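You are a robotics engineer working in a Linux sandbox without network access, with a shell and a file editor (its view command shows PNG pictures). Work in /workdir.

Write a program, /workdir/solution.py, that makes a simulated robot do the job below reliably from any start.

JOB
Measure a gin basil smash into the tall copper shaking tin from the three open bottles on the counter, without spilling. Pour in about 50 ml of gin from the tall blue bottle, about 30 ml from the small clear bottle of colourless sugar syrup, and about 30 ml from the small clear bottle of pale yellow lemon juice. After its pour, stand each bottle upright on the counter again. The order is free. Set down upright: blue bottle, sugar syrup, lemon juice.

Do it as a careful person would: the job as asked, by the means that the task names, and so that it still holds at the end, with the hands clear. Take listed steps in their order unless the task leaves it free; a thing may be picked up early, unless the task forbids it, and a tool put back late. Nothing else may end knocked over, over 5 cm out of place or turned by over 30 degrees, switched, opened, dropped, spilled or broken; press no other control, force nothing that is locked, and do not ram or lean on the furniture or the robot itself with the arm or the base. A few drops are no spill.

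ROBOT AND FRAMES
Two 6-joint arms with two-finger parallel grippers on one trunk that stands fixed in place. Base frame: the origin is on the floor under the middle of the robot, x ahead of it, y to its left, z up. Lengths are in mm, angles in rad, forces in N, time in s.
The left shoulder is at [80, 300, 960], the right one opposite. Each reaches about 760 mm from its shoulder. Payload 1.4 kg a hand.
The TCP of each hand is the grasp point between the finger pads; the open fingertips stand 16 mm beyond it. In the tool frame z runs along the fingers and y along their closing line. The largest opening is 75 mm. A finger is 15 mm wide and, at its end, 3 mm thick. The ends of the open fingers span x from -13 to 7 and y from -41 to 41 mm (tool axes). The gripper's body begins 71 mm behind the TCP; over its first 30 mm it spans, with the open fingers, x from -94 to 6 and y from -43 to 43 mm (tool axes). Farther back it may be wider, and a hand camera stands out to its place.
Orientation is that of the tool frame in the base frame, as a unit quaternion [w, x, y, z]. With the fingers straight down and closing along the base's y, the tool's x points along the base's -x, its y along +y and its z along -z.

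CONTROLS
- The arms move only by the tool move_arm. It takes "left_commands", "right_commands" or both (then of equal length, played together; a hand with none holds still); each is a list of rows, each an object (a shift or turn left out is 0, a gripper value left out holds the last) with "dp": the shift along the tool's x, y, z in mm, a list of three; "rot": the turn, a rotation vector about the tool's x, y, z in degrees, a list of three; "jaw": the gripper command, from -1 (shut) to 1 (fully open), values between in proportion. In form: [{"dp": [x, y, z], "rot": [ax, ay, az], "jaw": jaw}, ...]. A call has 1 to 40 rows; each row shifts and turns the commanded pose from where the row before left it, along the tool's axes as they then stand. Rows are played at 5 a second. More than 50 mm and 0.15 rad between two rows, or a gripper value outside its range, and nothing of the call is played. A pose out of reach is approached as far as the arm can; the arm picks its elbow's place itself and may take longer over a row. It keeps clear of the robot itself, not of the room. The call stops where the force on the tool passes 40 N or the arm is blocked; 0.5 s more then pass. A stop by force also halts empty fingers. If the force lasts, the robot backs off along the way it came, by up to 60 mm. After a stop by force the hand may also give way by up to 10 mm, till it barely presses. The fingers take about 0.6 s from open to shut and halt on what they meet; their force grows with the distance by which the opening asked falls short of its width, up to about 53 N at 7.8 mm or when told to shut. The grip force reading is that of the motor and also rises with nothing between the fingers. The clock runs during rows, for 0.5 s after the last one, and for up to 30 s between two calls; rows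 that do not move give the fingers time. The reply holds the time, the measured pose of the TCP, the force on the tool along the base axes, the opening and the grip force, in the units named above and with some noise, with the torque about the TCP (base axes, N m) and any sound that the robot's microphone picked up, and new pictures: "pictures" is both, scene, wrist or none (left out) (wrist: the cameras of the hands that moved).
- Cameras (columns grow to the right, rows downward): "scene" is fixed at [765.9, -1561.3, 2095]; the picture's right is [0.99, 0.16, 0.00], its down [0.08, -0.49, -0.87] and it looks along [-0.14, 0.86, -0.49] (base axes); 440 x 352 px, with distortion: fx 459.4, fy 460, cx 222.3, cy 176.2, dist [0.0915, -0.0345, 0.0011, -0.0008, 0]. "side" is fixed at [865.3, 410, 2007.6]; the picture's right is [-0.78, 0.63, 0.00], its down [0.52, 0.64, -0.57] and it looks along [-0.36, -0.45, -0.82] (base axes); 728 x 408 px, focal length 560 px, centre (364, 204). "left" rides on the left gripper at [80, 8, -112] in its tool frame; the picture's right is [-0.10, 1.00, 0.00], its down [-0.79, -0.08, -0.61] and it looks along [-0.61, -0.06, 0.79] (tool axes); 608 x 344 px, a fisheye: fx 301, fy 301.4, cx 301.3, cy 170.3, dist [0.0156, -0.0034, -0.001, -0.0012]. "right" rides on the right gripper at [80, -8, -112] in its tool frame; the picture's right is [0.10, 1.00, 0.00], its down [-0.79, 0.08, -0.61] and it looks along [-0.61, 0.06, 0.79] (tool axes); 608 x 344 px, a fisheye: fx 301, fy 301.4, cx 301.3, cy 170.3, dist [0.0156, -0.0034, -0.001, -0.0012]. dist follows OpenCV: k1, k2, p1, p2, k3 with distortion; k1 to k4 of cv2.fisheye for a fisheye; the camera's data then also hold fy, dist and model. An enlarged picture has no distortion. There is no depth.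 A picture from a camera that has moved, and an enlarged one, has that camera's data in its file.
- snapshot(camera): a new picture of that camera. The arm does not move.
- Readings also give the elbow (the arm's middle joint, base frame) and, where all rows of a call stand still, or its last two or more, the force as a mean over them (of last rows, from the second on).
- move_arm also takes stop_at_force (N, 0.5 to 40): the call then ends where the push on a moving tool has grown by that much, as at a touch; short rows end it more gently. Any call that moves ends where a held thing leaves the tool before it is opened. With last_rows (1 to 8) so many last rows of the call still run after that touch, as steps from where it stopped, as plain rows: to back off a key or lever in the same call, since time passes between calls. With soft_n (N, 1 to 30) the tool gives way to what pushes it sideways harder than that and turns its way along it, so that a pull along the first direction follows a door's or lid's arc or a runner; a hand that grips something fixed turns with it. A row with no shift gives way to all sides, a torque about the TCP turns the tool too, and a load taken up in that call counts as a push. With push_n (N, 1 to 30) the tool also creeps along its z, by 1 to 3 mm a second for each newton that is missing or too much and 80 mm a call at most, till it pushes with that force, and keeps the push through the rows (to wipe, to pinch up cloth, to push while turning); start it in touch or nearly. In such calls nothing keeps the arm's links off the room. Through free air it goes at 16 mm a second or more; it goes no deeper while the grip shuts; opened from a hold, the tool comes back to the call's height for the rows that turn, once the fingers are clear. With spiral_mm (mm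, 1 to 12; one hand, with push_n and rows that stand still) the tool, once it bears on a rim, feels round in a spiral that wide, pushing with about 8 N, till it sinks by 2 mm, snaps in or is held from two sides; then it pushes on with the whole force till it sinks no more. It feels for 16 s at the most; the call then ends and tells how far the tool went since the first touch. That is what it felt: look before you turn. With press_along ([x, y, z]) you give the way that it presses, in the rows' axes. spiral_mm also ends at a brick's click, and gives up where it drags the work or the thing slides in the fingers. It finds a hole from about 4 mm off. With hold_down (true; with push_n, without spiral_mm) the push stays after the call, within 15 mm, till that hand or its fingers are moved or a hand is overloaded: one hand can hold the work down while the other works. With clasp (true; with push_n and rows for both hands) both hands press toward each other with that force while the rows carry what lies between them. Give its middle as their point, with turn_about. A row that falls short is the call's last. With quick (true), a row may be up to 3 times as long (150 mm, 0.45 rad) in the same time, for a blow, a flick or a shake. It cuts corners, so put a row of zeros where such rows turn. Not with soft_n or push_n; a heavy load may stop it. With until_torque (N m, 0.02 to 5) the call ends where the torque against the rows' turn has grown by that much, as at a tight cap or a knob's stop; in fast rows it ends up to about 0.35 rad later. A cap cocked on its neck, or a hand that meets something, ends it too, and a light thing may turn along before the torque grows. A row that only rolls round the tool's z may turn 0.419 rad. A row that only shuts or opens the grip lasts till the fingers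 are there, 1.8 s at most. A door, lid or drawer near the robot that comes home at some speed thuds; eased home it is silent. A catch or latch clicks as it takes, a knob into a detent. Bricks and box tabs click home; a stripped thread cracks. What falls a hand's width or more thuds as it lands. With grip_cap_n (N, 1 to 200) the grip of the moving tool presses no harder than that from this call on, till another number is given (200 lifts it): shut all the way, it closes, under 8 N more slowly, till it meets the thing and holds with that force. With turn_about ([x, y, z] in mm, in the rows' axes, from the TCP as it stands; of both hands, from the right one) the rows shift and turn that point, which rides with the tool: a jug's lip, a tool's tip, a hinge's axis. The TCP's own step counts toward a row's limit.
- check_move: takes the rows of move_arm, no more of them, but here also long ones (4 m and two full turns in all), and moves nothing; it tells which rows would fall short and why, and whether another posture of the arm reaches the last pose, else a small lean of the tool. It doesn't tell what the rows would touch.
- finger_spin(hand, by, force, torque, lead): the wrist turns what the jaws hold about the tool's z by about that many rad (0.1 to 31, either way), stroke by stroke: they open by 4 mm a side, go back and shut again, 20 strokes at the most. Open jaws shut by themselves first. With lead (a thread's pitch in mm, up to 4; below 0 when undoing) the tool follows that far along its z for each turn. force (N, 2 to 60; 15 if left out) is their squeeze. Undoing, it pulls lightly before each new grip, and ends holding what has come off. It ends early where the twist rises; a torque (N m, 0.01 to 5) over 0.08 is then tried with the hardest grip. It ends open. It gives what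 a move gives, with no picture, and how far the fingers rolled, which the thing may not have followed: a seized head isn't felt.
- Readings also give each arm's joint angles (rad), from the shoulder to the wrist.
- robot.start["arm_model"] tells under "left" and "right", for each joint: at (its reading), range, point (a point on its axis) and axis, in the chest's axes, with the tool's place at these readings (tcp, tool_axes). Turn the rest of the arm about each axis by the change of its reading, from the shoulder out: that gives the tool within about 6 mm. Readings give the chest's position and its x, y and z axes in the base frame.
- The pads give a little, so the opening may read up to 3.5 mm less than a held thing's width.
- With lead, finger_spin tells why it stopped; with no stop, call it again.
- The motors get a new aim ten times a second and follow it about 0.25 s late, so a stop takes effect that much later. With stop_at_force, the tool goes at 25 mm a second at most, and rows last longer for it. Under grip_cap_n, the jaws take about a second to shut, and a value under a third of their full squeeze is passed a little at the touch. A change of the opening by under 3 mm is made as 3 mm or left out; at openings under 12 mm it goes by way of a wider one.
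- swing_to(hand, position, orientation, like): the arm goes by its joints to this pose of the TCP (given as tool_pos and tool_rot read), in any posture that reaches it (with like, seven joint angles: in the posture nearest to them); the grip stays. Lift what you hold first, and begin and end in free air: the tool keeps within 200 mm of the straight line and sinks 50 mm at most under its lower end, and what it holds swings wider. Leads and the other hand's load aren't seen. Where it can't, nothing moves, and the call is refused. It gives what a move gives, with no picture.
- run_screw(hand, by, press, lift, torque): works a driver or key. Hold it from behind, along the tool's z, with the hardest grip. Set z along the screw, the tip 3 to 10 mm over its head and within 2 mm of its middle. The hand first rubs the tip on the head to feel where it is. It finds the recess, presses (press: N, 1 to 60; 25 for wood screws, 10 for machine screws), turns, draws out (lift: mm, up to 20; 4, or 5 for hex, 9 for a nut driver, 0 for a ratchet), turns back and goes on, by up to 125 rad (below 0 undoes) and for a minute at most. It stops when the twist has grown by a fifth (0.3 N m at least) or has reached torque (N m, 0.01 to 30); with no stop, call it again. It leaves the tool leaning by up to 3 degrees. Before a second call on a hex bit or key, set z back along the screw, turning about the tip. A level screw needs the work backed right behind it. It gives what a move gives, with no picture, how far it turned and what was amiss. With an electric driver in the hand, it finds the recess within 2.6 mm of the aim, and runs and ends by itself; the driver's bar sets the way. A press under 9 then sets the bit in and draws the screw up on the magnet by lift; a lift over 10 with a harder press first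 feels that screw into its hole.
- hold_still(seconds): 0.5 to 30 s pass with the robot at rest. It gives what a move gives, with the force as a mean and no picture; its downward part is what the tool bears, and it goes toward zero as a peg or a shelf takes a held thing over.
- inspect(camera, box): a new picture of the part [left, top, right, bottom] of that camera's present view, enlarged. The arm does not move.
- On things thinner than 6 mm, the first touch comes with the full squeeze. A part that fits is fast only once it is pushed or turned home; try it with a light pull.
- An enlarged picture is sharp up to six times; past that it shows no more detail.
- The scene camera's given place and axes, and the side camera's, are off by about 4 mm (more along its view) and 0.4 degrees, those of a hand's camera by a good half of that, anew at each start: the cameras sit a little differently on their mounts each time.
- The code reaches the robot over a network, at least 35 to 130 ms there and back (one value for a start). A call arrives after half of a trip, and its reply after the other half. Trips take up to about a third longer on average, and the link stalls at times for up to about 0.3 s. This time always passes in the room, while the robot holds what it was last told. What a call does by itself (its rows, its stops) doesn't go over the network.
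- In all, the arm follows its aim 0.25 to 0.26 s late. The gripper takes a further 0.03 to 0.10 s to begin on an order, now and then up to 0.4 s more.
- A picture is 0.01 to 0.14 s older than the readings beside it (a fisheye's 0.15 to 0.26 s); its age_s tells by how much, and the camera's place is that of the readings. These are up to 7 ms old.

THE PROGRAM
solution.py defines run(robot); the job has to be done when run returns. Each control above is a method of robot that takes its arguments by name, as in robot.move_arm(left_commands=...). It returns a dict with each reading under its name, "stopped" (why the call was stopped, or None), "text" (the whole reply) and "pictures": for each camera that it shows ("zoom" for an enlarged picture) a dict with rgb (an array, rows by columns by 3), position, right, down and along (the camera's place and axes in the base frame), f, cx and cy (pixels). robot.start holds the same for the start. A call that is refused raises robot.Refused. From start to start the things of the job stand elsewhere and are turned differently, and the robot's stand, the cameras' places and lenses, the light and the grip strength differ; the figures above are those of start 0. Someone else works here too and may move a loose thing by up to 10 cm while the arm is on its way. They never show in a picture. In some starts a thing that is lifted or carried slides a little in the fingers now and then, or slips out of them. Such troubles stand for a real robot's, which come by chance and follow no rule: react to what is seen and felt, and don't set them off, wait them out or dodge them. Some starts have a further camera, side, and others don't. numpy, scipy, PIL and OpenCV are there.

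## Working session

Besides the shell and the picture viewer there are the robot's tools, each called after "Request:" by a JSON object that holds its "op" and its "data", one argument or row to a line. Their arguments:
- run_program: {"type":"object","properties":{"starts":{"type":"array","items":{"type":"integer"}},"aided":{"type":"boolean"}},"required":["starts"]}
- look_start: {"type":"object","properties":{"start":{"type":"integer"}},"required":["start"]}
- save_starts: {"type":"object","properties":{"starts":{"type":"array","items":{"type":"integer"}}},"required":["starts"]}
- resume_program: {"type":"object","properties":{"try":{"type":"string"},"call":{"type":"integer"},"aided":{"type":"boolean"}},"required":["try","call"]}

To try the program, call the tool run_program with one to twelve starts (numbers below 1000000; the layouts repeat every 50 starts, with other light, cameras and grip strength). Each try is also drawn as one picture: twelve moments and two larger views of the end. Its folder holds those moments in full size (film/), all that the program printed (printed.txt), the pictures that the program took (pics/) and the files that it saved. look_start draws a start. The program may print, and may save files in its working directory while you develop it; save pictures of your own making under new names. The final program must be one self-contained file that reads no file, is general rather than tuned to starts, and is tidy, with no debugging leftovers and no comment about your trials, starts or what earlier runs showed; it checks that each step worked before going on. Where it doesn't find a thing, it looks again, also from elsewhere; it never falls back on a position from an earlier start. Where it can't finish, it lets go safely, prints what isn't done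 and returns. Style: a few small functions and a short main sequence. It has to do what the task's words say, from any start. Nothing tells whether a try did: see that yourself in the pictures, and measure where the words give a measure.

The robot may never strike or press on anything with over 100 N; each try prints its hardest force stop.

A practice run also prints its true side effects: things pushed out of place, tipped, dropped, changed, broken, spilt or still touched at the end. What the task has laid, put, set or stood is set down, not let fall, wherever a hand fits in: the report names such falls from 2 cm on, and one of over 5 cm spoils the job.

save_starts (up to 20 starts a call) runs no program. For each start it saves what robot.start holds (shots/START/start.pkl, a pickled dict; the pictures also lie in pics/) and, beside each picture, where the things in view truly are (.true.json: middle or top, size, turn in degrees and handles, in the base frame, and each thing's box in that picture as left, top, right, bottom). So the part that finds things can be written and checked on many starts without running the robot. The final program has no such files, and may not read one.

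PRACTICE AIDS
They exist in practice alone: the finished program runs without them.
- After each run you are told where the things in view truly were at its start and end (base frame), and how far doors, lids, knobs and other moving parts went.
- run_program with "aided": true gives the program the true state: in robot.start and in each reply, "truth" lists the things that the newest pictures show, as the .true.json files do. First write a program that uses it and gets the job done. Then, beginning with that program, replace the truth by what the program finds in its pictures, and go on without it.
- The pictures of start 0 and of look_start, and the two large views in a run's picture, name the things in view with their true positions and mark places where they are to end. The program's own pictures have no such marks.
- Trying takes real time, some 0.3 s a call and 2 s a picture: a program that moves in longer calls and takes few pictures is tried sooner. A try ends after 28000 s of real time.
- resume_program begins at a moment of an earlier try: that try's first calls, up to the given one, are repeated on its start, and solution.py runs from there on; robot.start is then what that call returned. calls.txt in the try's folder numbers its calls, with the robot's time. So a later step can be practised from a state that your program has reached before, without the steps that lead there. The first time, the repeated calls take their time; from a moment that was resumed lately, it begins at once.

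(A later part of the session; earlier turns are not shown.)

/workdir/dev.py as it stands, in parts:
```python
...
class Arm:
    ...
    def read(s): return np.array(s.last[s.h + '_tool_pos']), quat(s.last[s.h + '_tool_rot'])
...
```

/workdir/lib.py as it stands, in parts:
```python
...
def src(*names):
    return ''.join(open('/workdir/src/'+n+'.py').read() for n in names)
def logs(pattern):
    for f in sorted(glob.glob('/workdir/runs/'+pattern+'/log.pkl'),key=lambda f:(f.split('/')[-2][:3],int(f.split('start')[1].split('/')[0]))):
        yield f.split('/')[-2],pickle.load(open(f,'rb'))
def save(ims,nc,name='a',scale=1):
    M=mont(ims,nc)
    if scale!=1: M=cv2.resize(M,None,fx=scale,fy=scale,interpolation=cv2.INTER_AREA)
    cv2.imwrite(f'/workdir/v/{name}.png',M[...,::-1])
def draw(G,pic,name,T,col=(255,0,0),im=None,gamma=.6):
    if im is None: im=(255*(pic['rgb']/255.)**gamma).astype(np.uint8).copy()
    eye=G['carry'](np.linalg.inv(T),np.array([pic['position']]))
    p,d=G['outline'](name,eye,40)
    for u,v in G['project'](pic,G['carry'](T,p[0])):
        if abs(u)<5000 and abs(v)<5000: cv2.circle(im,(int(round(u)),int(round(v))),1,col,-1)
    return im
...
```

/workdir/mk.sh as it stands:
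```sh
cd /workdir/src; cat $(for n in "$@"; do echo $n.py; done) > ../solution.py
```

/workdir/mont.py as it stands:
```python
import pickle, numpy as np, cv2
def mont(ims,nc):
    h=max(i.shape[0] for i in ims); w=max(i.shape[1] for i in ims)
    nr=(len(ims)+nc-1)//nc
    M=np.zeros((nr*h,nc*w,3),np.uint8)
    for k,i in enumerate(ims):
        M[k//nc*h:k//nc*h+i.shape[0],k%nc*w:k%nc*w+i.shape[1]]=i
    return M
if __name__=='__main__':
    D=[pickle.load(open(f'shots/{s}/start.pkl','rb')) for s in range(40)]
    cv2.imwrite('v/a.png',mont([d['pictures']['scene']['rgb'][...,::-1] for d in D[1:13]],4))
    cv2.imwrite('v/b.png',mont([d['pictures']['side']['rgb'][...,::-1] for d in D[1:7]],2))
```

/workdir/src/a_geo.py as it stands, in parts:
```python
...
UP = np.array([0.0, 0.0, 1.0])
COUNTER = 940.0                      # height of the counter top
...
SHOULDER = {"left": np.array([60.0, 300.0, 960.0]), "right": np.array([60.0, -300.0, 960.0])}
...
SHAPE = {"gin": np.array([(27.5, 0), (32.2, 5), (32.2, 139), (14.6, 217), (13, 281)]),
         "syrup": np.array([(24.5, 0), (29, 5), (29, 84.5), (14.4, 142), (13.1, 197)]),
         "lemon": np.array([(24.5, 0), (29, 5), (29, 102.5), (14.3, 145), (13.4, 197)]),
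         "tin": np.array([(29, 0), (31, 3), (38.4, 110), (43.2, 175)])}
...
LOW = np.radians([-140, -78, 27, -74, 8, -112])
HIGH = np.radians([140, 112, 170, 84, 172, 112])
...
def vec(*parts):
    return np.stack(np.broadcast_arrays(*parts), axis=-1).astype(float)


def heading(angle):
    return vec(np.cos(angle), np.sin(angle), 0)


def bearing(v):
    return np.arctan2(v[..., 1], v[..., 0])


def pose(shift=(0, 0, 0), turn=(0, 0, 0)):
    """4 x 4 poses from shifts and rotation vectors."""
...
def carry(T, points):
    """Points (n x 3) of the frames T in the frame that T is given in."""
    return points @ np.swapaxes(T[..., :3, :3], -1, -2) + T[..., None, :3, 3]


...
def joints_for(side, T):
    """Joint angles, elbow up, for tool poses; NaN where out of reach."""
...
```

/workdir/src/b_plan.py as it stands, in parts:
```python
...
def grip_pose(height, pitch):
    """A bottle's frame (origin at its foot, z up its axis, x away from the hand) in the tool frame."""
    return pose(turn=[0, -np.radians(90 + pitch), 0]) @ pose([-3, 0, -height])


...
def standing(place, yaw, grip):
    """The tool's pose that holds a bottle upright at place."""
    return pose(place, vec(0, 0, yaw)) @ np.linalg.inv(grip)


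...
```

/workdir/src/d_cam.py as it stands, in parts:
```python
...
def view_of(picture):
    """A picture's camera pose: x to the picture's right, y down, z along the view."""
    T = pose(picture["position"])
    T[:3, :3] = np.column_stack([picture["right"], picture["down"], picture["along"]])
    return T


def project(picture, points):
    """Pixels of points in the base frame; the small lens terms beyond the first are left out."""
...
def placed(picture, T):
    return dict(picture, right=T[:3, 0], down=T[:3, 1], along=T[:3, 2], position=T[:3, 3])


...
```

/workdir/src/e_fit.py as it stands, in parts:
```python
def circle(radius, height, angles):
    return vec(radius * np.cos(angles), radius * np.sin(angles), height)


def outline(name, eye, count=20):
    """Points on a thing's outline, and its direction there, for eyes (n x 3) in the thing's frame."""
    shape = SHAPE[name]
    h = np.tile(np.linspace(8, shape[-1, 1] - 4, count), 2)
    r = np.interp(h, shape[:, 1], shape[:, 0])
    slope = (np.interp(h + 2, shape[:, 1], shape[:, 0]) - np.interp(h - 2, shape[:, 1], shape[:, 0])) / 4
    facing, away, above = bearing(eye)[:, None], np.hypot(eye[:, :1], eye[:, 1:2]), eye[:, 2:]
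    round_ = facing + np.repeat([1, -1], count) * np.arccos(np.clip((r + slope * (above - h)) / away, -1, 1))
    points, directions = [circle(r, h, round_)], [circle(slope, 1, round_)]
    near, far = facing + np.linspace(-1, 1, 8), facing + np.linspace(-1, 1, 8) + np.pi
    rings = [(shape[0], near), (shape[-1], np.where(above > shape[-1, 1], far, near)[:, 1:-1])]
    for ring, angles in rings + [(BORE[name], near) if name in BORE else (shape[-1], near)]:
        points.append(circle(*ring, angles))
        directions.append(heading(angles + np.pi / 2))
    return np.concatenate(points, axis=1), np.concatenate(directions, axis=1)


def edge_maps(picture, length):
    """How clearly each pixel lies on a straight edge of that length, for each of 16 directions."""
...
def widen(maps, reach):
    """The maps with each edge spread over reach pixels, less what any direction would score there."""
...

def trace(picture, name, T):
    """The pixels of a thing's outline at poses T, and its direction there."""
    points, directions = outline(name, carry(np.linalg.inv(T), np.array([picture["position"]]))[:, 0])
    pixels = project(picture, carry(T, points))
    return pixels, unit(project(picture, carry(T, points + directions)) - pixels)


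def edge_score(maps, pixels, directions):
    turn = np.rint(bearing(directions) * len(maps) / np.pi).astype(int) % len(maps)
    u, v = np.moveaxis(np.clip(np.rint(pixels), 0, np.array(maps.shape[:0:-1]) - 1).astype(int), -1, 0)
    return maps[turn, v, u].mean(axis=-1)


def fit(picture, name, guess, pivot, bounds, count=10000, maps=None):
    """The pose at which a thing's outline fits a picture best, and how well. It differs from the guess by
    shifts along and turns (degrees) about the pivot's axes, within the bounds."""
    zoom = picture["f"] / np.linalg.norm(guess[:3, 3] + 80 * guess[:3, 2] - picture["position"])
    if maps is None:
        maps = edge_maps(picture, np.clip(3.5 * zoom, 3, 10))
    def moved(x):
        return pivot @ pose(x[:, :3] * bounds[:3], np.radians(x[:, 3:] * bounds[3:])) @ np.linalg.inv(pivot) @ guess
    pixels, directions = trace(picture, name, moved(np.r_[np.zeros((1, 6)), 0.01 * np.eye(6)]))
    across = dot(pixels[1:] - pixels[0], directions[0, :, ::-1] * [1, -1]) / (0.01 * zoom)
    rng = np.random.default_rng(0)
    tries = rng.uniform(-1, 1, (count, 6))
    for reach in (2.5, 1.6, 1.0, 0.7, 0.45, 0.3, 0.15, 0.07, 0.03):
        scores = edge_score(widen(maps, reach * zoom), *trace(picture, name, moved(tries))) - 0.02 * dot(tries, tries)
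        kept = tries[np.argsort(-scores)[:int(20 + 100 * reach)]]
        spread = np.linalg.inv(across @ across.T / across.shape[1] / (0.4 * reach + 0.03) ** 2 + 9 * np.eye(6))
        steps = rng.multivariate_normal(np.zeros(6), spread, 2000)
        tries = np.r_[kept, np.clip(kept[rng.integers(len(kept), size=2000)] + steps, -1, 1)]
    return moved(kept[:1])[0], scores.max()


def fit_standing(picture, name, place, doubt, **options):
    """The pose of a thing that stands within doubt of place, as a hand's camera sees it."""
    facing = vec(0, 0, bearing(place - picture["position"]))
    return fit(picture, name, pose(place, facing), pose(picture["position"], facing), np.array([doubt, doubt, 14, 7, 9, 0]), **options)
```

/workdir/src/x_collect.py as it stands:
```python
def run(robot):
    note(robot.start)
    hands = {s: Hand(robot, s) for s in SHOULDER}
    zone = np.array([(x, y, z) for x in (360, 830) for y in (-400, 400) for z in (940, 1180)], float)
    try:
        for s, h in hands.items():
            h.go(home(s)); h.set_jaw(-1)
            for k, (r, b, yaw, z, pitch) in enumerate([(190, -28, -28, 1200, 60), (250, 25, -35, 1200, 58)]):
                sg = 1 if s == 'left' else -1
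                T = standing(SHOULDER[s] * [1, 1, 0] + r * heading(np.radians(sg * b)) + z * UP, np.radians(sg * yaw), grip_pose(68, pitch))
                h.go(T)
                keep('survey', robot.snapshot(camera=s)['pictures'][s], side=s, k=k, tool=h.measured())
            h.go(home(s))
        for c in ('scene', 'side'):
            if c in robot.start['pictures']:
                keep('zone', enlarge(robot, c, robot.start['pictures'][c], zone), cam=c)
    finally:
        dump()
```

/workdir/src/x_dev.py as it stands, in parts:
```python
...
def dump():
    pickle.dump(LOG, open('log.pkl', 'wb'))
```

```bash
cd /workdir && cat > t2.py <<'E'
from lib import *
exec(src('a_geo','b_plan'))
s='left'
for b,yaw in((-28,-28),(15,-35)):
  for pitch in (40,45,50,55,60,65):
    out=[]
    for r in (160,200,240,280,320):
        best=None
        for z in range(1000,1300,10):
            T = standing(SHOULDER[s] * [1, 1, 0] + r * heading(np.radians(b)) + z * UP, np.radians(yaw), grip_pose(68, pitch))
            q=joints_for(s,T)
            if np.all((q>LOW)&(q<HIGH)): best=(z,carry(T,np.array([[80,8,-112.]]))[0].round())
        out.append(best)
    print(b,pitch,out)
E
python3 t2.py | sed 's/array//g'
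```

```text
-28 40 [(1130, ([  87.,  295., 1209.])), (1150, ([ 122.,  276., 1229.])), (1170, ([ 157.,  257., 1249.])), (1170, ([ 192.,  239., 1249.])), (1180, ([ 228.,  220., 1259.]))]
-28 45 [(1100, ([  88.,  294., 1191.])), (1130, ([ 123.,  275., 1221.])), (1140, ([ 158.,  257., 1231.])), (1150, ([ 194.,  238., 1241.])), (1150, ([ 229.,  219., 1241.]))]
-28 50 [(1080, ([  90.,  293., 1182.])), (1100, ([ 125.,  274., 1202.])), (1120, ([ 161.,  256., 1222.])), (1120, ([ 196.,  237., 1222.])), (1120, ([ 231.,  218., 1222.]))]
-28 55 [(1060, ([  93.,  291., 1174.])), (1080, ([ 128.,  273., 1194.])), (1090, ([ 164.,  254., 1204.])), (1100, ([ 199.,  235., 1214.])), (1100, ([ 234.,  216., 1214.]))]
-28 60 [(1040, ([  97.,  289., 1165.])), (1060, ([ 132.,  271., 1185.])), (1070, ([ 168.,  252., 1195.])), (1070, ([ 203.,  233., 1195.])), (1070, ([ 238.,  214., 1195.]))]
-28 65 [(1020, ([ 102.,  287., 1156.])), (1030, ([ 137.,  268., 1166.])), (1050, ([ 173.,  249., 1186.])), (1050, ([ 208.,  230., 1186.])), (1050, ([ 243.,  212., 1186.]))]
15 40 [None, (1000, ([ 148.,  435., 1079.])), (1050, ([ 186.,  446., 1129.])), (1070, ([ 225.,  456., 1149.])), (1080, ([ 264.,  466., 1159.]))]
15 45 [None, (1010, ([ 149.,  434., 1101.])), (1040, ([ 188.,  445., 1131.])), (1060, ([ 226.,  455., 1151.])), (1070, ([ 265.,  466., 1161.]))]
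15 50 [None, (1010, ([ 151.,  433., 1112.])), (1030, ([ 190.,  443., 1132.])), (1050, ([ 228.,  454., 1152.])), (1050, ([ 267.,  464., 1152.]))]
15 55 [None, (1000, ([ 154.,  431., 1114.])), (1020, ([ 193.,  441., 1134.])), (1030, ([ 231.,  452., 1144.])), (1040, ([ 270.,  462., 1154.]))]
15 60 [None, (1000, ([ 158.,  428., 1125.])), (1010, ([ 196.,  439., 1135.])), (1020, ([ 235.,  449., 1145.])), (1020, ([ 274.,  460., 1145.]))]
15 65 [None, None, (1000, ([ 201.,  436., 1136.])), (1010, ([ 239.,  446., 1146.])), (1010, ([ 278.,  456., 1146.]))]
```

```bash
cd /workdir && sed -i 's/\[(190, -28, -28, 1200, 60), (250, 25, -35, 1200, 58)\]/[(200, -28, -28, 1120, 45), (240, 15, -35, 1040, 38)]/' src/x_collect.py && sh mk.sh a_geo b_plan c_hand d_cam e_fit x_dev x_collect
```

```text
(no output)
```

Request:
{"op": "run_program", "data": {
  "starts": [0,1,6,7,9,10,11,12,13,14,15,16],
  "aided": true
}}

```text
start 0: the program ran to its end; ended at 26 s after 16 calls; force stops 0; side effects: none; picture: runs/023_start0/film.png
truly, at the start (base frame, mm): gin bottle middle [490.0, 4.0, 1080.0], turned -100.0 degrees; copper tin middle [633.0, 29.0, 1028.0], turned -15.0 degrees; mixing counter top [740.0, -600.0, 940.0], turned -90.0 degrees; sugar syrup bottle middle [526.0, -210.0, 1038.0], turned 37.0 degrees; lemon juice bottle middle [759.0, 20.0, 1038.0], turned -31.0 degrees; lemon juicer middle [740.0, 280.0, 973.0], turned -90.0 degrees
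truly, at the end (base frame, mm): gin bottle middle [490.0, 4.0, 1080.0], turned -100.0 degrees; copper tin middle [633.0, 29.0, 1028.0], turned -15.0 degrees; mixing counter top [740.0, -600.0, 940.0], turned -90.0 degrees; sugar syrup bottle middle [526.0, -210.0, 1038.0], turned 37.0 degrees; lemon juice bottle middle [759.0, 20.0, 1038.0], turned -31.0 degrees

start 1: the program ran to its end; ended at 27 s after 16 calls; force stops 0; side effects: none; picture: runs/023_start1/film.png
truly, at the start (base frame, mm): gin bottle middle [465.0, -115.0, 1080.0], turned 143.0 degrees; copper tin middle [594.0, -28.0, 1028.0], turned -2.0 degrees; mixing counter top [690.0, -500.0, 940.0], turned -90.0 degrees; sugar syrup bottle middle [526.0, -280.0, 1038.0], turned 173.0 degrees; lemon juice bottle middle [575.0, 296.0, 1038.0], turned 105.0 degrees; lemon juicer middle [690.0, 380.0, 973.0], turned -90.0 degrees; double rocks glass middle [650.0, -410.0, 1014.0], turned -90.0 degrees; spring strainer middle [450.0, -852.0, 950.0], turned -90.0 degrees
truly, at the end (base frame, mm): gin bottle middle [465.0, -115.0, 1080.0], turned 143.0 degrees; copper tin middle [594.0, -28.0, 1028.0], turned -2.0 degrees; mixing counter top [690.0, -500.0, 940.0], turned -90.0 degrees; sugar syrup bottle middle [526.0, -280.0, 1038.0], turned 173.0 degrees; lemon juice bottle middle [575.0, 296.0, 1038.0], turned 105.0 degrees; double rocks glass middle [650.0, -410.0, 1014.0], turned -90.0 degrees; lemon juicer middle [690.0, 380.0, 973.0], turned -90.0 degrees; drip grate top [668.0, -485.0, 962.0], turned -90.0 degrees; shaker tin middle [675.0, -575.0, 1050.0], turned -90.0 degrees; small shaker tin middle [675.0, -575.0, 1183.0], turned -90.0 degrees

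start 6: the program ran to its end; ended at 28 s after 16 calls; force stops 0; side effects: none; picture: runs/023_start6/film.png
truly, at the start (base frame, mm): gin bottle middle [417.0, 98.0, 1080.0], turned -75.0 degrees; copper tin middle [716.0, -72.0, 1028.0], turned -73.0 degrees; mixing counter top [740.0, -500.0, 940.0], turned -90.0 degrees; sugar syrup bottle middle [532.0, -237.0, 1038.0], turned 38.0 degrees; lemon juice bottle middle [689.0, 102.0, 1038.0], turned -124.0 degrees; lemon juicer middle [740.0, 380.0, 973.0], turned -90.0 degrees
truly, at the end (base frame, mm): gin bottle middle [417.0, 98.0, 1080.0], turned -75.0 degrees; copper tin middle [716.0, -72.0, 1028.0], turned -73.0 degrees; mixing counter top [740.0, -500.0, 940.0], turned -90.0 degrees; sugar syrup bottle middle [532.0, -237.0, 1038.0], turned 38.0 degrees; lemon juice bottle middle [689.0, 102.0, 1038.0], turned -124.0 degrees; double rocks glass middle [700.0, -410.0, 1014.0], turned -90.0 degrees

start 7: the program ran to its end; ended at 28 s after 16 calls; force stops 0; side effects: none; picture: runs/023_start7/film.png
truly, at the start (base frame, mm): gin bottle middle [479.0, 122.0, 1080.0], turned -92.0 degrees; copper tin middle [608.0, 32.0, 1028.0], turned 84.0 degrees; mixing counter top [740.0, -450.0, 940.0], turned -90.0 degrees; sugar syrup bottle middle [514.0, -119.0, 1038.0], turned 84.0 degrees; lemon juice bottle middle [657.0, 150.0, 1038.0], turned -2.0 degrees; spring strainer middle [500.0, -802.0, 950.0], turned -90.0 degrees
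truly, at the end (base frame, mm): gin bottle middle [479.0, 122.0, 1080.0], turned -92.0 degrees; copper tin middle [608.0, 32.0, 1028.0], turned 84.0 degrees; mixing counter top [740.0, -450.0, 940.0], turned -90.0 degrees; sugar syrup bottle middle [514.0, -119.0, 1038.0], turned 84.0 degrees; lemon juice bottle middle [657.0, 150.0, 1038.0], turned -2.0 degrees; double rocks glass middle [700.0, -360.0, 1014.0], turned -90.0 degrees

start 9: the program ran to its end; ended at 26 s after 16 calls; force stops 0; side effects: none; picture: runs/023_start9/film.png
truly, at the start (base frame, mm): gin bottle middle [455.0, 76.0, 1080.0], turned 119.0 degrees; copper tin middle [687.0, 64.0, 1028.0], turned 98.0 degrees; sugar syrup bottle middle [529.0, -129.0, 1038.0], turned 26.0 degrees; lemon juice bottle middle [623.0, 249.0, 1038.0], turned 124.0 degrees; spring strainer middle [500.0, -752.0, 950.0], turned -90.0 degrees
truly, at the end (base frame, mm): gin bottle middle [455.0, 76.0, 1080.0], turned 119.0 degrees; copper tin middle [687.0, 64.0, 1028.0], turned 98.0 degrees; sugar syrup bottle middle [529.0, -129.0, 1038.0], turned 26.0 degrees; lemon juice bottle middle [623.0, 249.0, 1038.0], turned 124.0 degrees; double rocks glass middle [700.0, -310.0, 1014.0], turned -90.0 degrees; spring strainer middle [500.0, -752.0, 950.0], turned -90.0 degrees; drip grate top [718.0, -385.0, 962.0], turned -90.0 degrees; shaker tin middle [725.0, -475.0, 1050.0], turned -90.0 degrees

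start 10: the program ran to its end; ended at 27 s after 16 calls; force stops 0; side effects: none; picture: runs/023_start10/film.png
truly, at the start (base frame, mm): gin bottle middle [557.0, -58.0, 1080.0], turned -60.0 degrees; copper tin middle [568.0, 61.0, 1028.0], turned -8.0 degrees; sugar syrup bottle middle [594.0, -167.0, 1038.0], turned -88.0 degrees; lemon juice bottle middle [627.0, 199.0, 1038.0], turned 44.0 degrees; spring strainer middle [450.0, -802.0, 950.0], turned -90.0 degrees; lemon juicer middle [690.0, 430.0, 973.0], turned -90.0 degrees; double rocks glass middle [650.0, -360.0, 1014.0], turned -90.0 degrees; shaker tin middle [675.0, -525.0, 1050.0], turned -90.0 degrees
truly, at the end (base frame, mm): gin bottle middle [557.0, -58.0, 1080.0], turned -60.0 degrees; copper tin middle [568.0, 61.0, 1028.0], turned -8.0 degrees; sugar syrup bottle middle [594.0, -167.0, 1038.0], turned -88.0 degrees; lemon juice bottle middle [627.0, 199.0, 1038.0], turned 44.0 degrees; double rocks glass middle [650.0, -360.0, 1014.0], turned -90.0 degrees; drip grate top [668.0, -435.0, 962.0], turned -90.0 degrees; shaker tin middle [675.0, -525.0, 1050.0], turned -90.0 degrees; small shaker tin middle [675.0, -525.0, 1183.0], turned -90.0 degrees; lemon juicer middle [690.0, 430.0, 973.0], turned -90.0 degrees

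start 11: the program ran to its end; ended at 26 s after 16 calls; force stops 0; side effects: none; picture: runs/023_start11/film.png
truly, at the start (base frame, mm): gin bottle middle [436.0, -9.0, 1080.0], turned -103.0 degrees; copper tin middle [591.0, 21.0, 1028.0], turned -91.0 degrees; mixing counter top [690.0, -500.0, 940.0], turned -90.0 degrees; sugar syrup bottle middle [494.0, -117.0, 1038.0], turned -57.0 degrees; lemon juice bottle middle [474.0, 210.0, 1038.0], turned 16.0 degrees; lemon juicer middle [690.0, 380.0, 973.0], turned -90.0 degrees; double rocks glass middle [650.0, -410.0, 1014.0], turned -90.0 degrees; spring strainer middle [450.0, -852.0, 950.0], turned -90.0 degrees; drip grate top [668.0, -485.0, 962.0], turned -90.0 degrees
truly, at the end (base frame, mm): gin bottle middle [436.0, -9.0, 1080.0], turned -103.0 degrees; copper tin middle [591.0, 21.0, 1028.0], turned -91.0 degrees; mixing counter top [690.0, -500.0, 940.0], turned -90.0 degrees; sugar syrup bottle middle [494.0, -117.0, 1038.0], turned -57.0 degrees; lemon juice bottle middle [474.0, 210.0, 1038.0], turned 16.0 degrees; double rocks glass middle [650.0, -410.0, 1014.0], turned -90.0 degrees; drip grate top [668.0, -485.0, 962.0], turned -90.0 degrees; lemon juicer middle [690.0, 380.0, 973.0], turned -90.0 degrees; shaker tin middle [675.0, -575.0, 1050.0], turned -90.0 degrees; small shaker tin middle [675.0, -575.0, 1183.0], turned -90.0 degrees

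start 12: the program ran to its end; ended at 26 s after 16 calls; force stops 0; side effects: none; picture: runs/023_start12/film.png
truly, at the start (base frame, mm): gin bottle middle [472.0, -117.0, 1080.0], turned -87.0 degrees; copper tin middle [717.0, 38.0, 1028.0], turned -55.0 degrees; mixing counter top [740.0, -550.0, 940.0], turned -90.0 degrees; sugar syrup bottle middle [620.0, -103.0, 1038.0], turned 136.0 degrees; lemon juice bottle middle [646.0, 199.0, 1038.0], turned 127.0 degrees; lemon juicer middle [740.0, 330.0, 973.0], turned -90.0 degrees
truly, at the end (base frame, mm): gin bottle middle [472.0, -117.0, 1080.0], turned -87.0 degrees; copper tin middle [717.0, 38.0, 1028.0], turned -55.0 degrees; mixing counter top [740.0, -550.0, 940.0], turned -90.0 degrees; sugar syrup bottle middle [620.0, -103.0, 1038.0], turned 136.0 degrees; lemon juice bottle middle [646.0, 199.0, 1038.0], turned 127.0 degrees; double rocks glass middle [700.0, -460.0, 1014.0], turned -90.0 degrees

start 13: the program ran to its end; ended at 28 s after 16 calls; force stops 0; side effects: none; picture: runs/023_start13/film.png
truly, at the start (base frame, mm): gin bottle middle [424.0, -193.0, 1080.0], turned -109.0 degrees; copper tin middle [453.0, -8.0, 1028.0], turned -170.0 degrees; mixing counter top [690.0, -550.0, 940.0], turned -90.0 degrees; sugar syrup bottle middle [612.0, -198.0, 1038.0], turned -38.0 degrees; lemon juice bottle middle [539.0, 165.0, 1038.0], turned -160.0 degrees; double rocks glass middle [650.0, -460.0, 1014.0], turned -90.0 degrees; drip grate top [668.0, -535.0, 962.0], turned -90.0 degrees
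truly, at the end (base frame, mm): gin bottle middle [424.0, -193.0, 1080.0], turned -109.0 degrees; copper tin middle [453.0, -8.0, 1028.0], turned -170.0 degrees; mixing counter top [690.0, -550.0, 940.0], turned -90.0 degrees; sugar syrup bottle middle [612.0, -198.0, 1038.0], turned -38.0 degrees; lemon juice bottle middle [539.0, 165.0, 1038.0], turned -160.0 degrees; double rocks glass middle [650.0, -460.0, 1014.0], turned -90.0 degrees; lemon juicer middle [690.0, 330.0, 973.0], turned -90.0 degrees; drip grate top [668.0, -535.0, 962.0], turned -90.0 degrees

start 14: the program ran to its end; ended at 27 s after 16 calls; force stops 0; side effects: none; picture: runs/023_start14/film.png
truly, at the start (base frame, mm): gin bottle middle [587.0, -9.0, 1080.0], turned 102.0 degrees; copper tin middle [712.0, -22.0, 1028.0], turned 167.0 degrees; mixing counter top [740.0, -500.0, 940.0], turned -90.0 degrees; sugar syrup bottle middle [579.0, -196.0, 1038.0], turned -145.0 degrees; lemon juice bottle middle [562.0, 227.0, 1038.0], turned -144.0 degrees; lemon juicer middle [740.0, 380.0, 973.0], turned -90.0 degrees
truly, at the end (base frame, mm): gin bottle middle [587.0, -9.0, 1080.0], turned 102.0 degrees; copper tin middle [712.0, -22.0, 1028.0], turned 167.0 degrees; mixing counter top [740.0, -500.0, 940.0], turned -90.0 degrees; sugar syrup bottle middle [579.0, -196.0, 1038.0], turned -145.0 degrees; lemon juice bottle middle [562.0, 227.0, 1038.0], turned -144.0 degrees; double rocks glass middle [700.0, -410.0, 1014.0], turned -90.0 degrees

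start 15: the program ran to its end; ended at 27 s after 16 calls; force stops 0; side effects: none; picture: runs/023_start15/film.png
truly, at the start (base frame, mm): gin bottle middle [460.0, -75.0, 1080.0], turned -125.0 degrees; copper tin middle [662.0, -85.0, 1028.0], turned 21.0 degrees; mixing counter top [690.0, -550.0, 940.0], turned -90.0 degrees; sugar syrup bottle middle [459.0, -287.0, 1038.0], turned 155.0 degrees; lemon juice bottle middle [541.0, 88.0, 1038.0], turned -59.0 degrees; lemon juicer middle [690.0, 330.0, 973.0], turned -90.0 degrees; double rocks glass middle [650.0, -460.0, 1014.0], turned -90.0 degrees
truly, at the end (base frame, mm): gin bottle middle [460.0, -75.0, 1080.0], turned -125.0 degrees; copper tin middle [662.0, -85.0, 1028.0], turned 21.0 degrees; mixing counter top [690.0, -550.0, 940.0], turned -90.0 degrees; sugar syrup bottle middle [459.0, -287.0, 1038.0], turned 155.0 degrees; lemon juice bottle middle [541.0, 88.0, 1038.0], turned -59.0 degrees; double rocks glass middle [650.0, -460.0, 1014.0], turned -90.0 degrees; lemon juicer middle [690.0, 330.0, 973.0], turned -90.0 degrees; drip grate top [668.0, -535.0, 962.0], turned -90.0 degrees

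start 16: the program ran to its end; ended at 26 s after 16 calls; force stops 0; side effects: none; picture: runs/023_start16/film.png
truly, at the start (base frame, mm): gin bottle middle [417.0, -51.0, 1080.0], turned -106.0 degrees; copper tin middle [679.0, -61.0, 1028.0], turned -171.0 degrees; mixing counter top [690.0, -550.0, 940.0], turned -90.0 degrees; sugar syrup bottle middle [428.0, -186.0, 1038.0], turned -25.0 degrees; lemon juice bottle middle [623.0, 169.0, 1038.0], turned 19.0 degrees; lemon juicer middle [690.0, 330.0, 973.0], turned -90.0 degrees; double rocks glass middle [650.0, -460.0, 1014.0], turned -90.0 degrees; drip grate top [668.0, -535.0, 962.0], turned -90.0 degrees
truly, at the end (base frame, mm): gin bottle middle [417.0, -51.0, 1080.0], turned -106.0 degrees; copper tin middle [679.0, -61.0, 1028.0], turned -171.0 degrees; mixing counter top [690.0, -550.0, 940.0], turned -90.0 degrees; sugar syrup bottle middle [428.0, -186.0, 1038.0], turned -25.0 degrees; lemon juice bottle middle [623.0, 169.0, 1038.0], turned 19.0 degrees; double rocks glass middle [650.0, -460.0, 1014.0], turned -90.0 degrees; lemon juicer middle [690.0, 330.0, 973.0], turned -90.0 degrees; drip grate top [668.0, -535.0, 962.0], turned -90.0 degrees
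```

```bash
cd /workdir && cat > t2.py <<'E'
from lib import *
ims=[]
for n,L in logs('023*'):
    if n in('023_start1','023_start7','023_start10'):
        for e in L:
            if e['tag']=='survey': ims.append(e['pic']['rgb'][::-1,::-1][60:])
save(ims,4,scale=.8)
E
python3 t2.py
```

```text
(no output)
```

View /workdir/v/a.png

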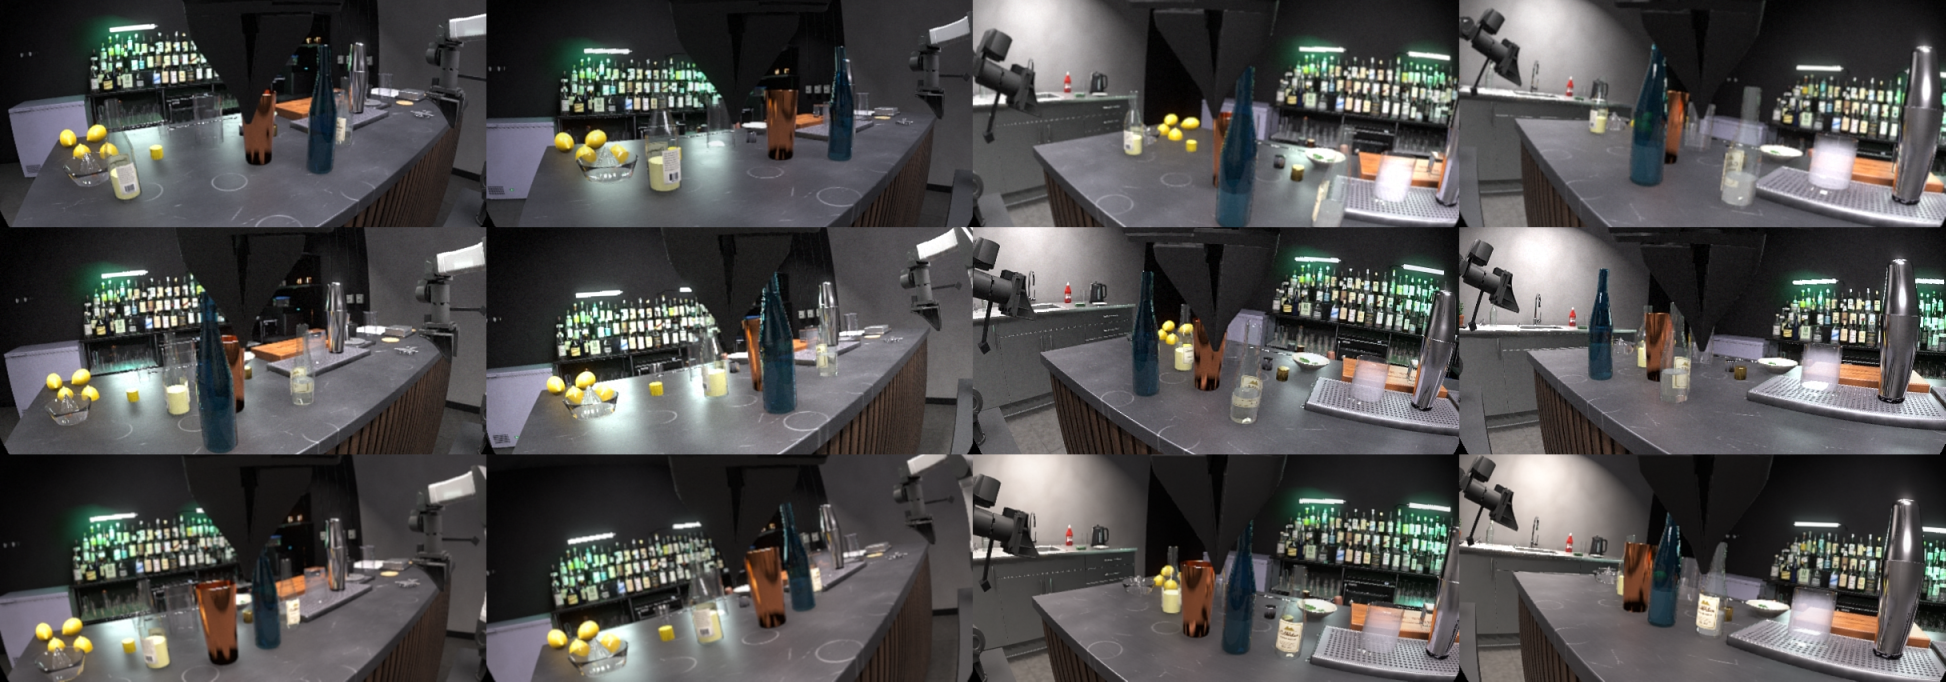

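```bash
cd /workdir && python3 - <<'E'
s=open('src/e_fit.py').read()
s=s.replace('''def trace(picture, name, T):
    """The pixels of a thing's outline at poses T, and its direction there."""
    points, directions = outline(name, carry(np.linalg.inv(T), np.array([picture["position"]]))[:, 0])
    pixels''','''def trace(picture, things, T):
    """The pixels of the outlines of things (name: place) in the frames T, and their directions there."""
    eye = carry(np.linalg.inv(T), np.array([picture["position"]]))[:, 0]
    points, directions = np.concatenate([outline(name, eye, place) for name, place in things.items()], axis=2)
    pixels''')
s=s.replace('''def outline(name, eye, count=20):
    """Points on a thing's outline, and its direction there, for eyes (n x 3) in the thing's frame."""
    shape = SHAPE[name]
''','''def outline(name, eye, place, count=20):
    """Points on the outline of a thing that stands at place, and its direction there, for eyes (n x 3)."""
    shape, eye = SHAPE[name], eye - place
''')
s=s.replace("return np.concatenate(points, axis=1), np.concatenate(directions, axis=1)","return np.concatenate(points, axis=1) + place, np.concatenate(directions, axis=1)")
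s=s.replace("def fit(picture, name, guess","def fit(picture, things, guess").replace("trace(picture, name, moved","trace(picture, things, moved")
s=s.replace("return fit(picture, name, pose(place, facing)","return fit(picture, {name: 0}, pose(place, facing)")
open('src/e_fit.py','w').write(s)
s=open('lib.py').read()
s=s.replace("G['outline'](name,eye,40)","G['outline'](name,eye,0,40)")
open('lib.py','w').write(s)
E
cat > src/f_find.py <<'E'


# ---------------------------------------------------------------- finding the things

GRID = vec(*np.meshgrid(np.arange(330, 860, 4), np.arange(-420, 420, 4), indexing="ij"), COUNTER)


def tint_map(picture, name):
    """How much each pixel has the colour of the gin bottle, of copper, or of lemon juice."""
    colour = cv2.GaussianBlur(np.log(picture["rgb"].astype(np.float32) + 10), (0, 0), 1)
    red, yellow = [c - np.median(c) for c in np.moveaxis(-np.diff(colour, axis=2), 2, 0)]
    tint = {"gin": -red / 0.4, "tin": (red - np.abs(yellow - 0.6 * red) / 2) / 0.35}
    return np.clip(tint.get(name, np.minimum(yellow - 1.5 * np.abs(red), 1.2 - yellow) / 0.35), 0, 1)


def covered(picture, places):
    """The pixels that the things at places fill."""
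    mask = np.zeros(picture["rgb"].shape[:2], np.uint8)
    for name, place in places.items():
        rings = [circle(r + 5, h, np.linspace(0, 6, 22)) + place for r, h in SHAPE[name]]
        for pair in zip(rings, rings[1:]):
            cv2.fillConvexPoly(mask, cv2.convexHull(project(picture, np.concatenate(pair)).astype(np.int32)), 1)
    return mask > 0


def evidence(picture, name, known):
    """For each place of the grid, how well a picture shows the thing there, apart from the known things."""
    places, taken = GRID.reshape(-1, 3), covered(picture, known)
    T = pose(places, vec(0, 0, bearing(places - picture["position"])))
    if "edges" not in picture: picture["edges"] = widen(edge_maps(picture, 3), 1)
    edges = edge_score(np.where(taken, 0.15, picture["edges"]), *trace(picture, {name: 0}, T))
    points = vec(*np.meshgrid(-18, [-15, -5, 5, 15], np.linspace(12, 50 if name in ("lemon", "syrup") else 160, 6))).reshape(-1, 3)
    u, v = np.moveaxis(project(picture, carry(T, points)).astype(np.float32), 2, 0)
    tint = cv2.remap(np.where(taken, 0, tint_map(picture, name)), u, v, cv2.INTER_NEAREST).mean(axis=1)
    return edges.reshape(GRID.shape[:2]), tint.reshape(GRID.shape[:2])
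E
cat > t3.py <<'E'
from lib import *
import time
exec(src('a_geo','b_plan','c_hand','d_cam','e_fit','f_find'))
ims=[];OUT={}
for n,L in logs('023*'):
    V={(e.get('cam') or e['side']+str(e['k'])):e['pic'] for e in L}
    P={k:np.array(L[-1]['true'][k]['centre'][:2]+[940]) for k in SHAPE}
    known={}
    for k in ('gin','tin'):
        E_,C=evidence(V['scene'],k,known); known[k]=GRID.reshape(-1,3)[np.argmax(E_+.4*C)]
    s=n[4:]+' scene '+str((known['gin']-P['gin'])[:2])+str((known['tin']-P['tin'])[:2])
    for c,pic in V.items():
        if c=='scene': continue
        F=pose(known['tin']); face=vec(0,0,bearing(known['tin']-pic['position']))
        b=np.array([25,25,16,7,9,0.]) if c!='side' else np.array([25,25,8,1,1,0.]); b[5]=2 if c!='side' else .5
        B,sc=fit(pic,{k:v-known['tin'] for k,v in known.items()},F,pose(pic['position'],face),b)
        reg=placed(pic,F@np.linalg.inv(B)@view_of(pic)); V[c]=reg
        # own estimate: upright about the camera
        R=pose(turn=np.cross(B[:3,2],UP))[:3,:3]; own=pic['position']+R@(B[:3,3]-pic['position'])
        s+=' | %s %.2f (%3d %3d)'%(c,sc,*(own-P['tin'])[:2])
        if c.endswith('1') and len(ims)<12:
            im=None
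            for k in P: im=draw(globals(),reg,k,pose(P[k]-P['tin']+known['tin']),im=im,gamma=.8)
            ims.append(im[::-1,::-1][60:])
    OUT[n]=(V,P,known); print(s)
pickle.dump(OUT,open('reg.pkl','wb')); save(ims,4,scale=.8)
E
time python3 t3.py
```

```text
start0 scene [8. 0.][9. 3.] | left0 0.31 (  2 -22) | left1 0.34 ( -1  -5) | right0 0.35 (  7   6) | right1 0.39 (  5  10) | side 0.58 ( -6  -7)
start1 scene [ 9. 19.][ 8. 12.] | left0 0.27 (-16 -13) | left1 0.41 (-13  -7) | right0 0.23 (  2   5) | right1 0.27 (  0   0) | side 0.57 (  5  14)
start6 scene [-7. 10.][-10.   8.] | left0 0.23 (  0  -3) | left1 0.38 ( -7   2) | right0 0.37 ( -6  16) | right1 0.32 ( -8  -5) | side 0.51 (  3   1)
start7 scene [-1.  2.][2. 4.] | left0 0.27 ( -4  10) | left1 0.26 ( -3  -4) | right0 0.38 (  8  15) | right1 0.35 (  1   7) | side 0.55 ( -1 -11)
start9 scene [-1.  0.][-1.  4.] | left0 0.34 (  7   1) | left1 0.32 (  8  -9) | right0 0.35 ( -1  -8) | right1 0.39 (  7 -10) | side 0.44 (  3   0)
start10 scene [1. 6.][18. 87.] | left0 0.24 ( 25  94) | left1 0.22 ( 23  89) | right0 0.20 ( 25  75) | right1 0.30 ( 35  89) | side 0.34 ( 20  81)
start11 scene [-2.  1.][-1.  3.] | left0 0.40 ( 12   4) | left1 0.35 ( 12  -5) | right0 0.31 (  7   6) | right1 0.27 (  6  -1) | side 0.47 ( -1  15)
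start12 scene [-6. -7.][-7. -2.] | left0 0.37 ( -2   0) | left1 0.37 ( -1   7) | right0 0.21 ( -3  21) | right1 0.24 ( -2   3) | side 0.55 ( -5   2)
start13 scene [-2.  5.][-3.  4.] | left0 0.43 (  4   6) | left1 0.41 (  7  -6) | right0 0.28 ( -5   7) | right1 0.35 (  0  14) | side 0.50 ( -1   2)
start14 scene [-45.  13.][6. 2.] | left0 0.23 ( 37   9) | left1 0.24 (  3 -13) | right0 0.17 (  0  30) | right1 0.20 (  1   7) | side 0.26 (  0   6)
start15 scene [ 2. -1.][4. 1.] | left0 0.33 (  1 -15) | left1 0.34 (-13 -14) | right0 0.33 (  0 -10) | right1 0.33 (  6  -4) | side 0.58 (-10  -6)
start16 scene [1. 3.][-1.  1.] | left0 0.34 (  0   0) | left1 0.39 ( -5   0) | right0 0.37 ( -4  -2) | right1 0.35 ( -2  -3) | side 0.53 ( -3  -7)
real	2m47.481s
user	2m30.637s
sys	0m16.999s
```

View /workdir/v/a.png

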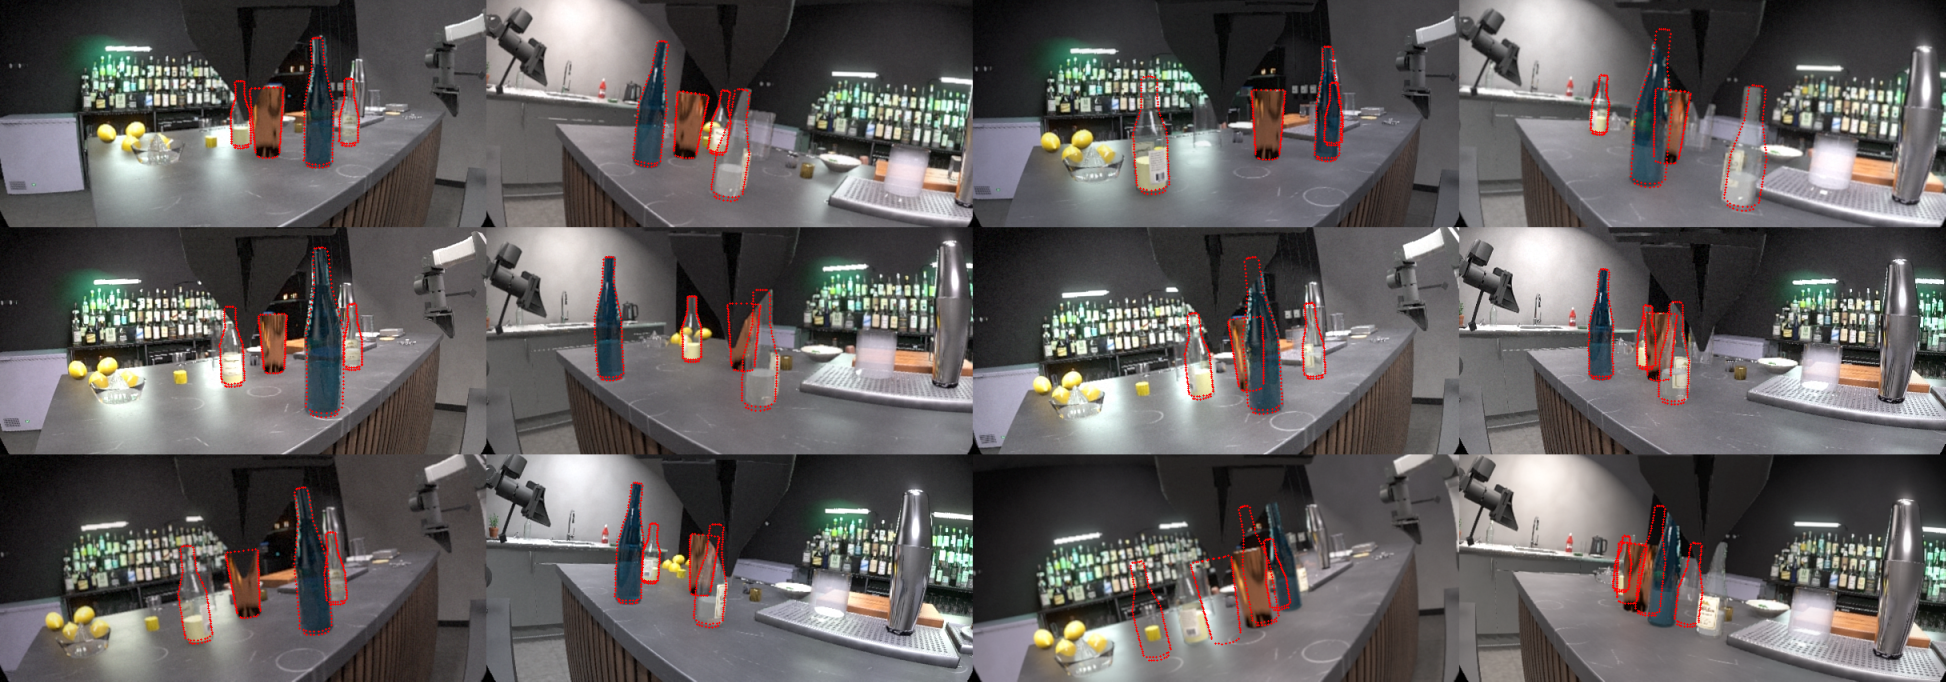

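```bash
cd /workdir && cat > t2.py <<'E'
from lib import *
exec(src('a_geo','b_plan','c_hand','d_cam','e_fit','f_find'))
O=pickle.load(open('reg.pkl','rb')); ims=[]
for n in('023_start10','023_start14'):
    V,P,known=O[n]; im=None
    for k in known: im=draw(globals(),V['scene'],k,pose(known[k]),im=im,gamma=.8)
    ims+=[im,(255*np.dstack([tint_map(V['scene'],k) for k in('tin','lemon','gin')])).astype(np.uint8)]
for n in('023_start1','023_start7'):
    V,P,known=O[n]
    ims+=[cv2.resize((255*np.dstack([tint_map(V[c],k) for k in('tin','lemon','gin')])).astype(np.uint8)[::-1,::-1],(440,249)) for c in('left1','right1')]
save(ims,4)
E
python3 t2.py
```

```text
(no output)
```

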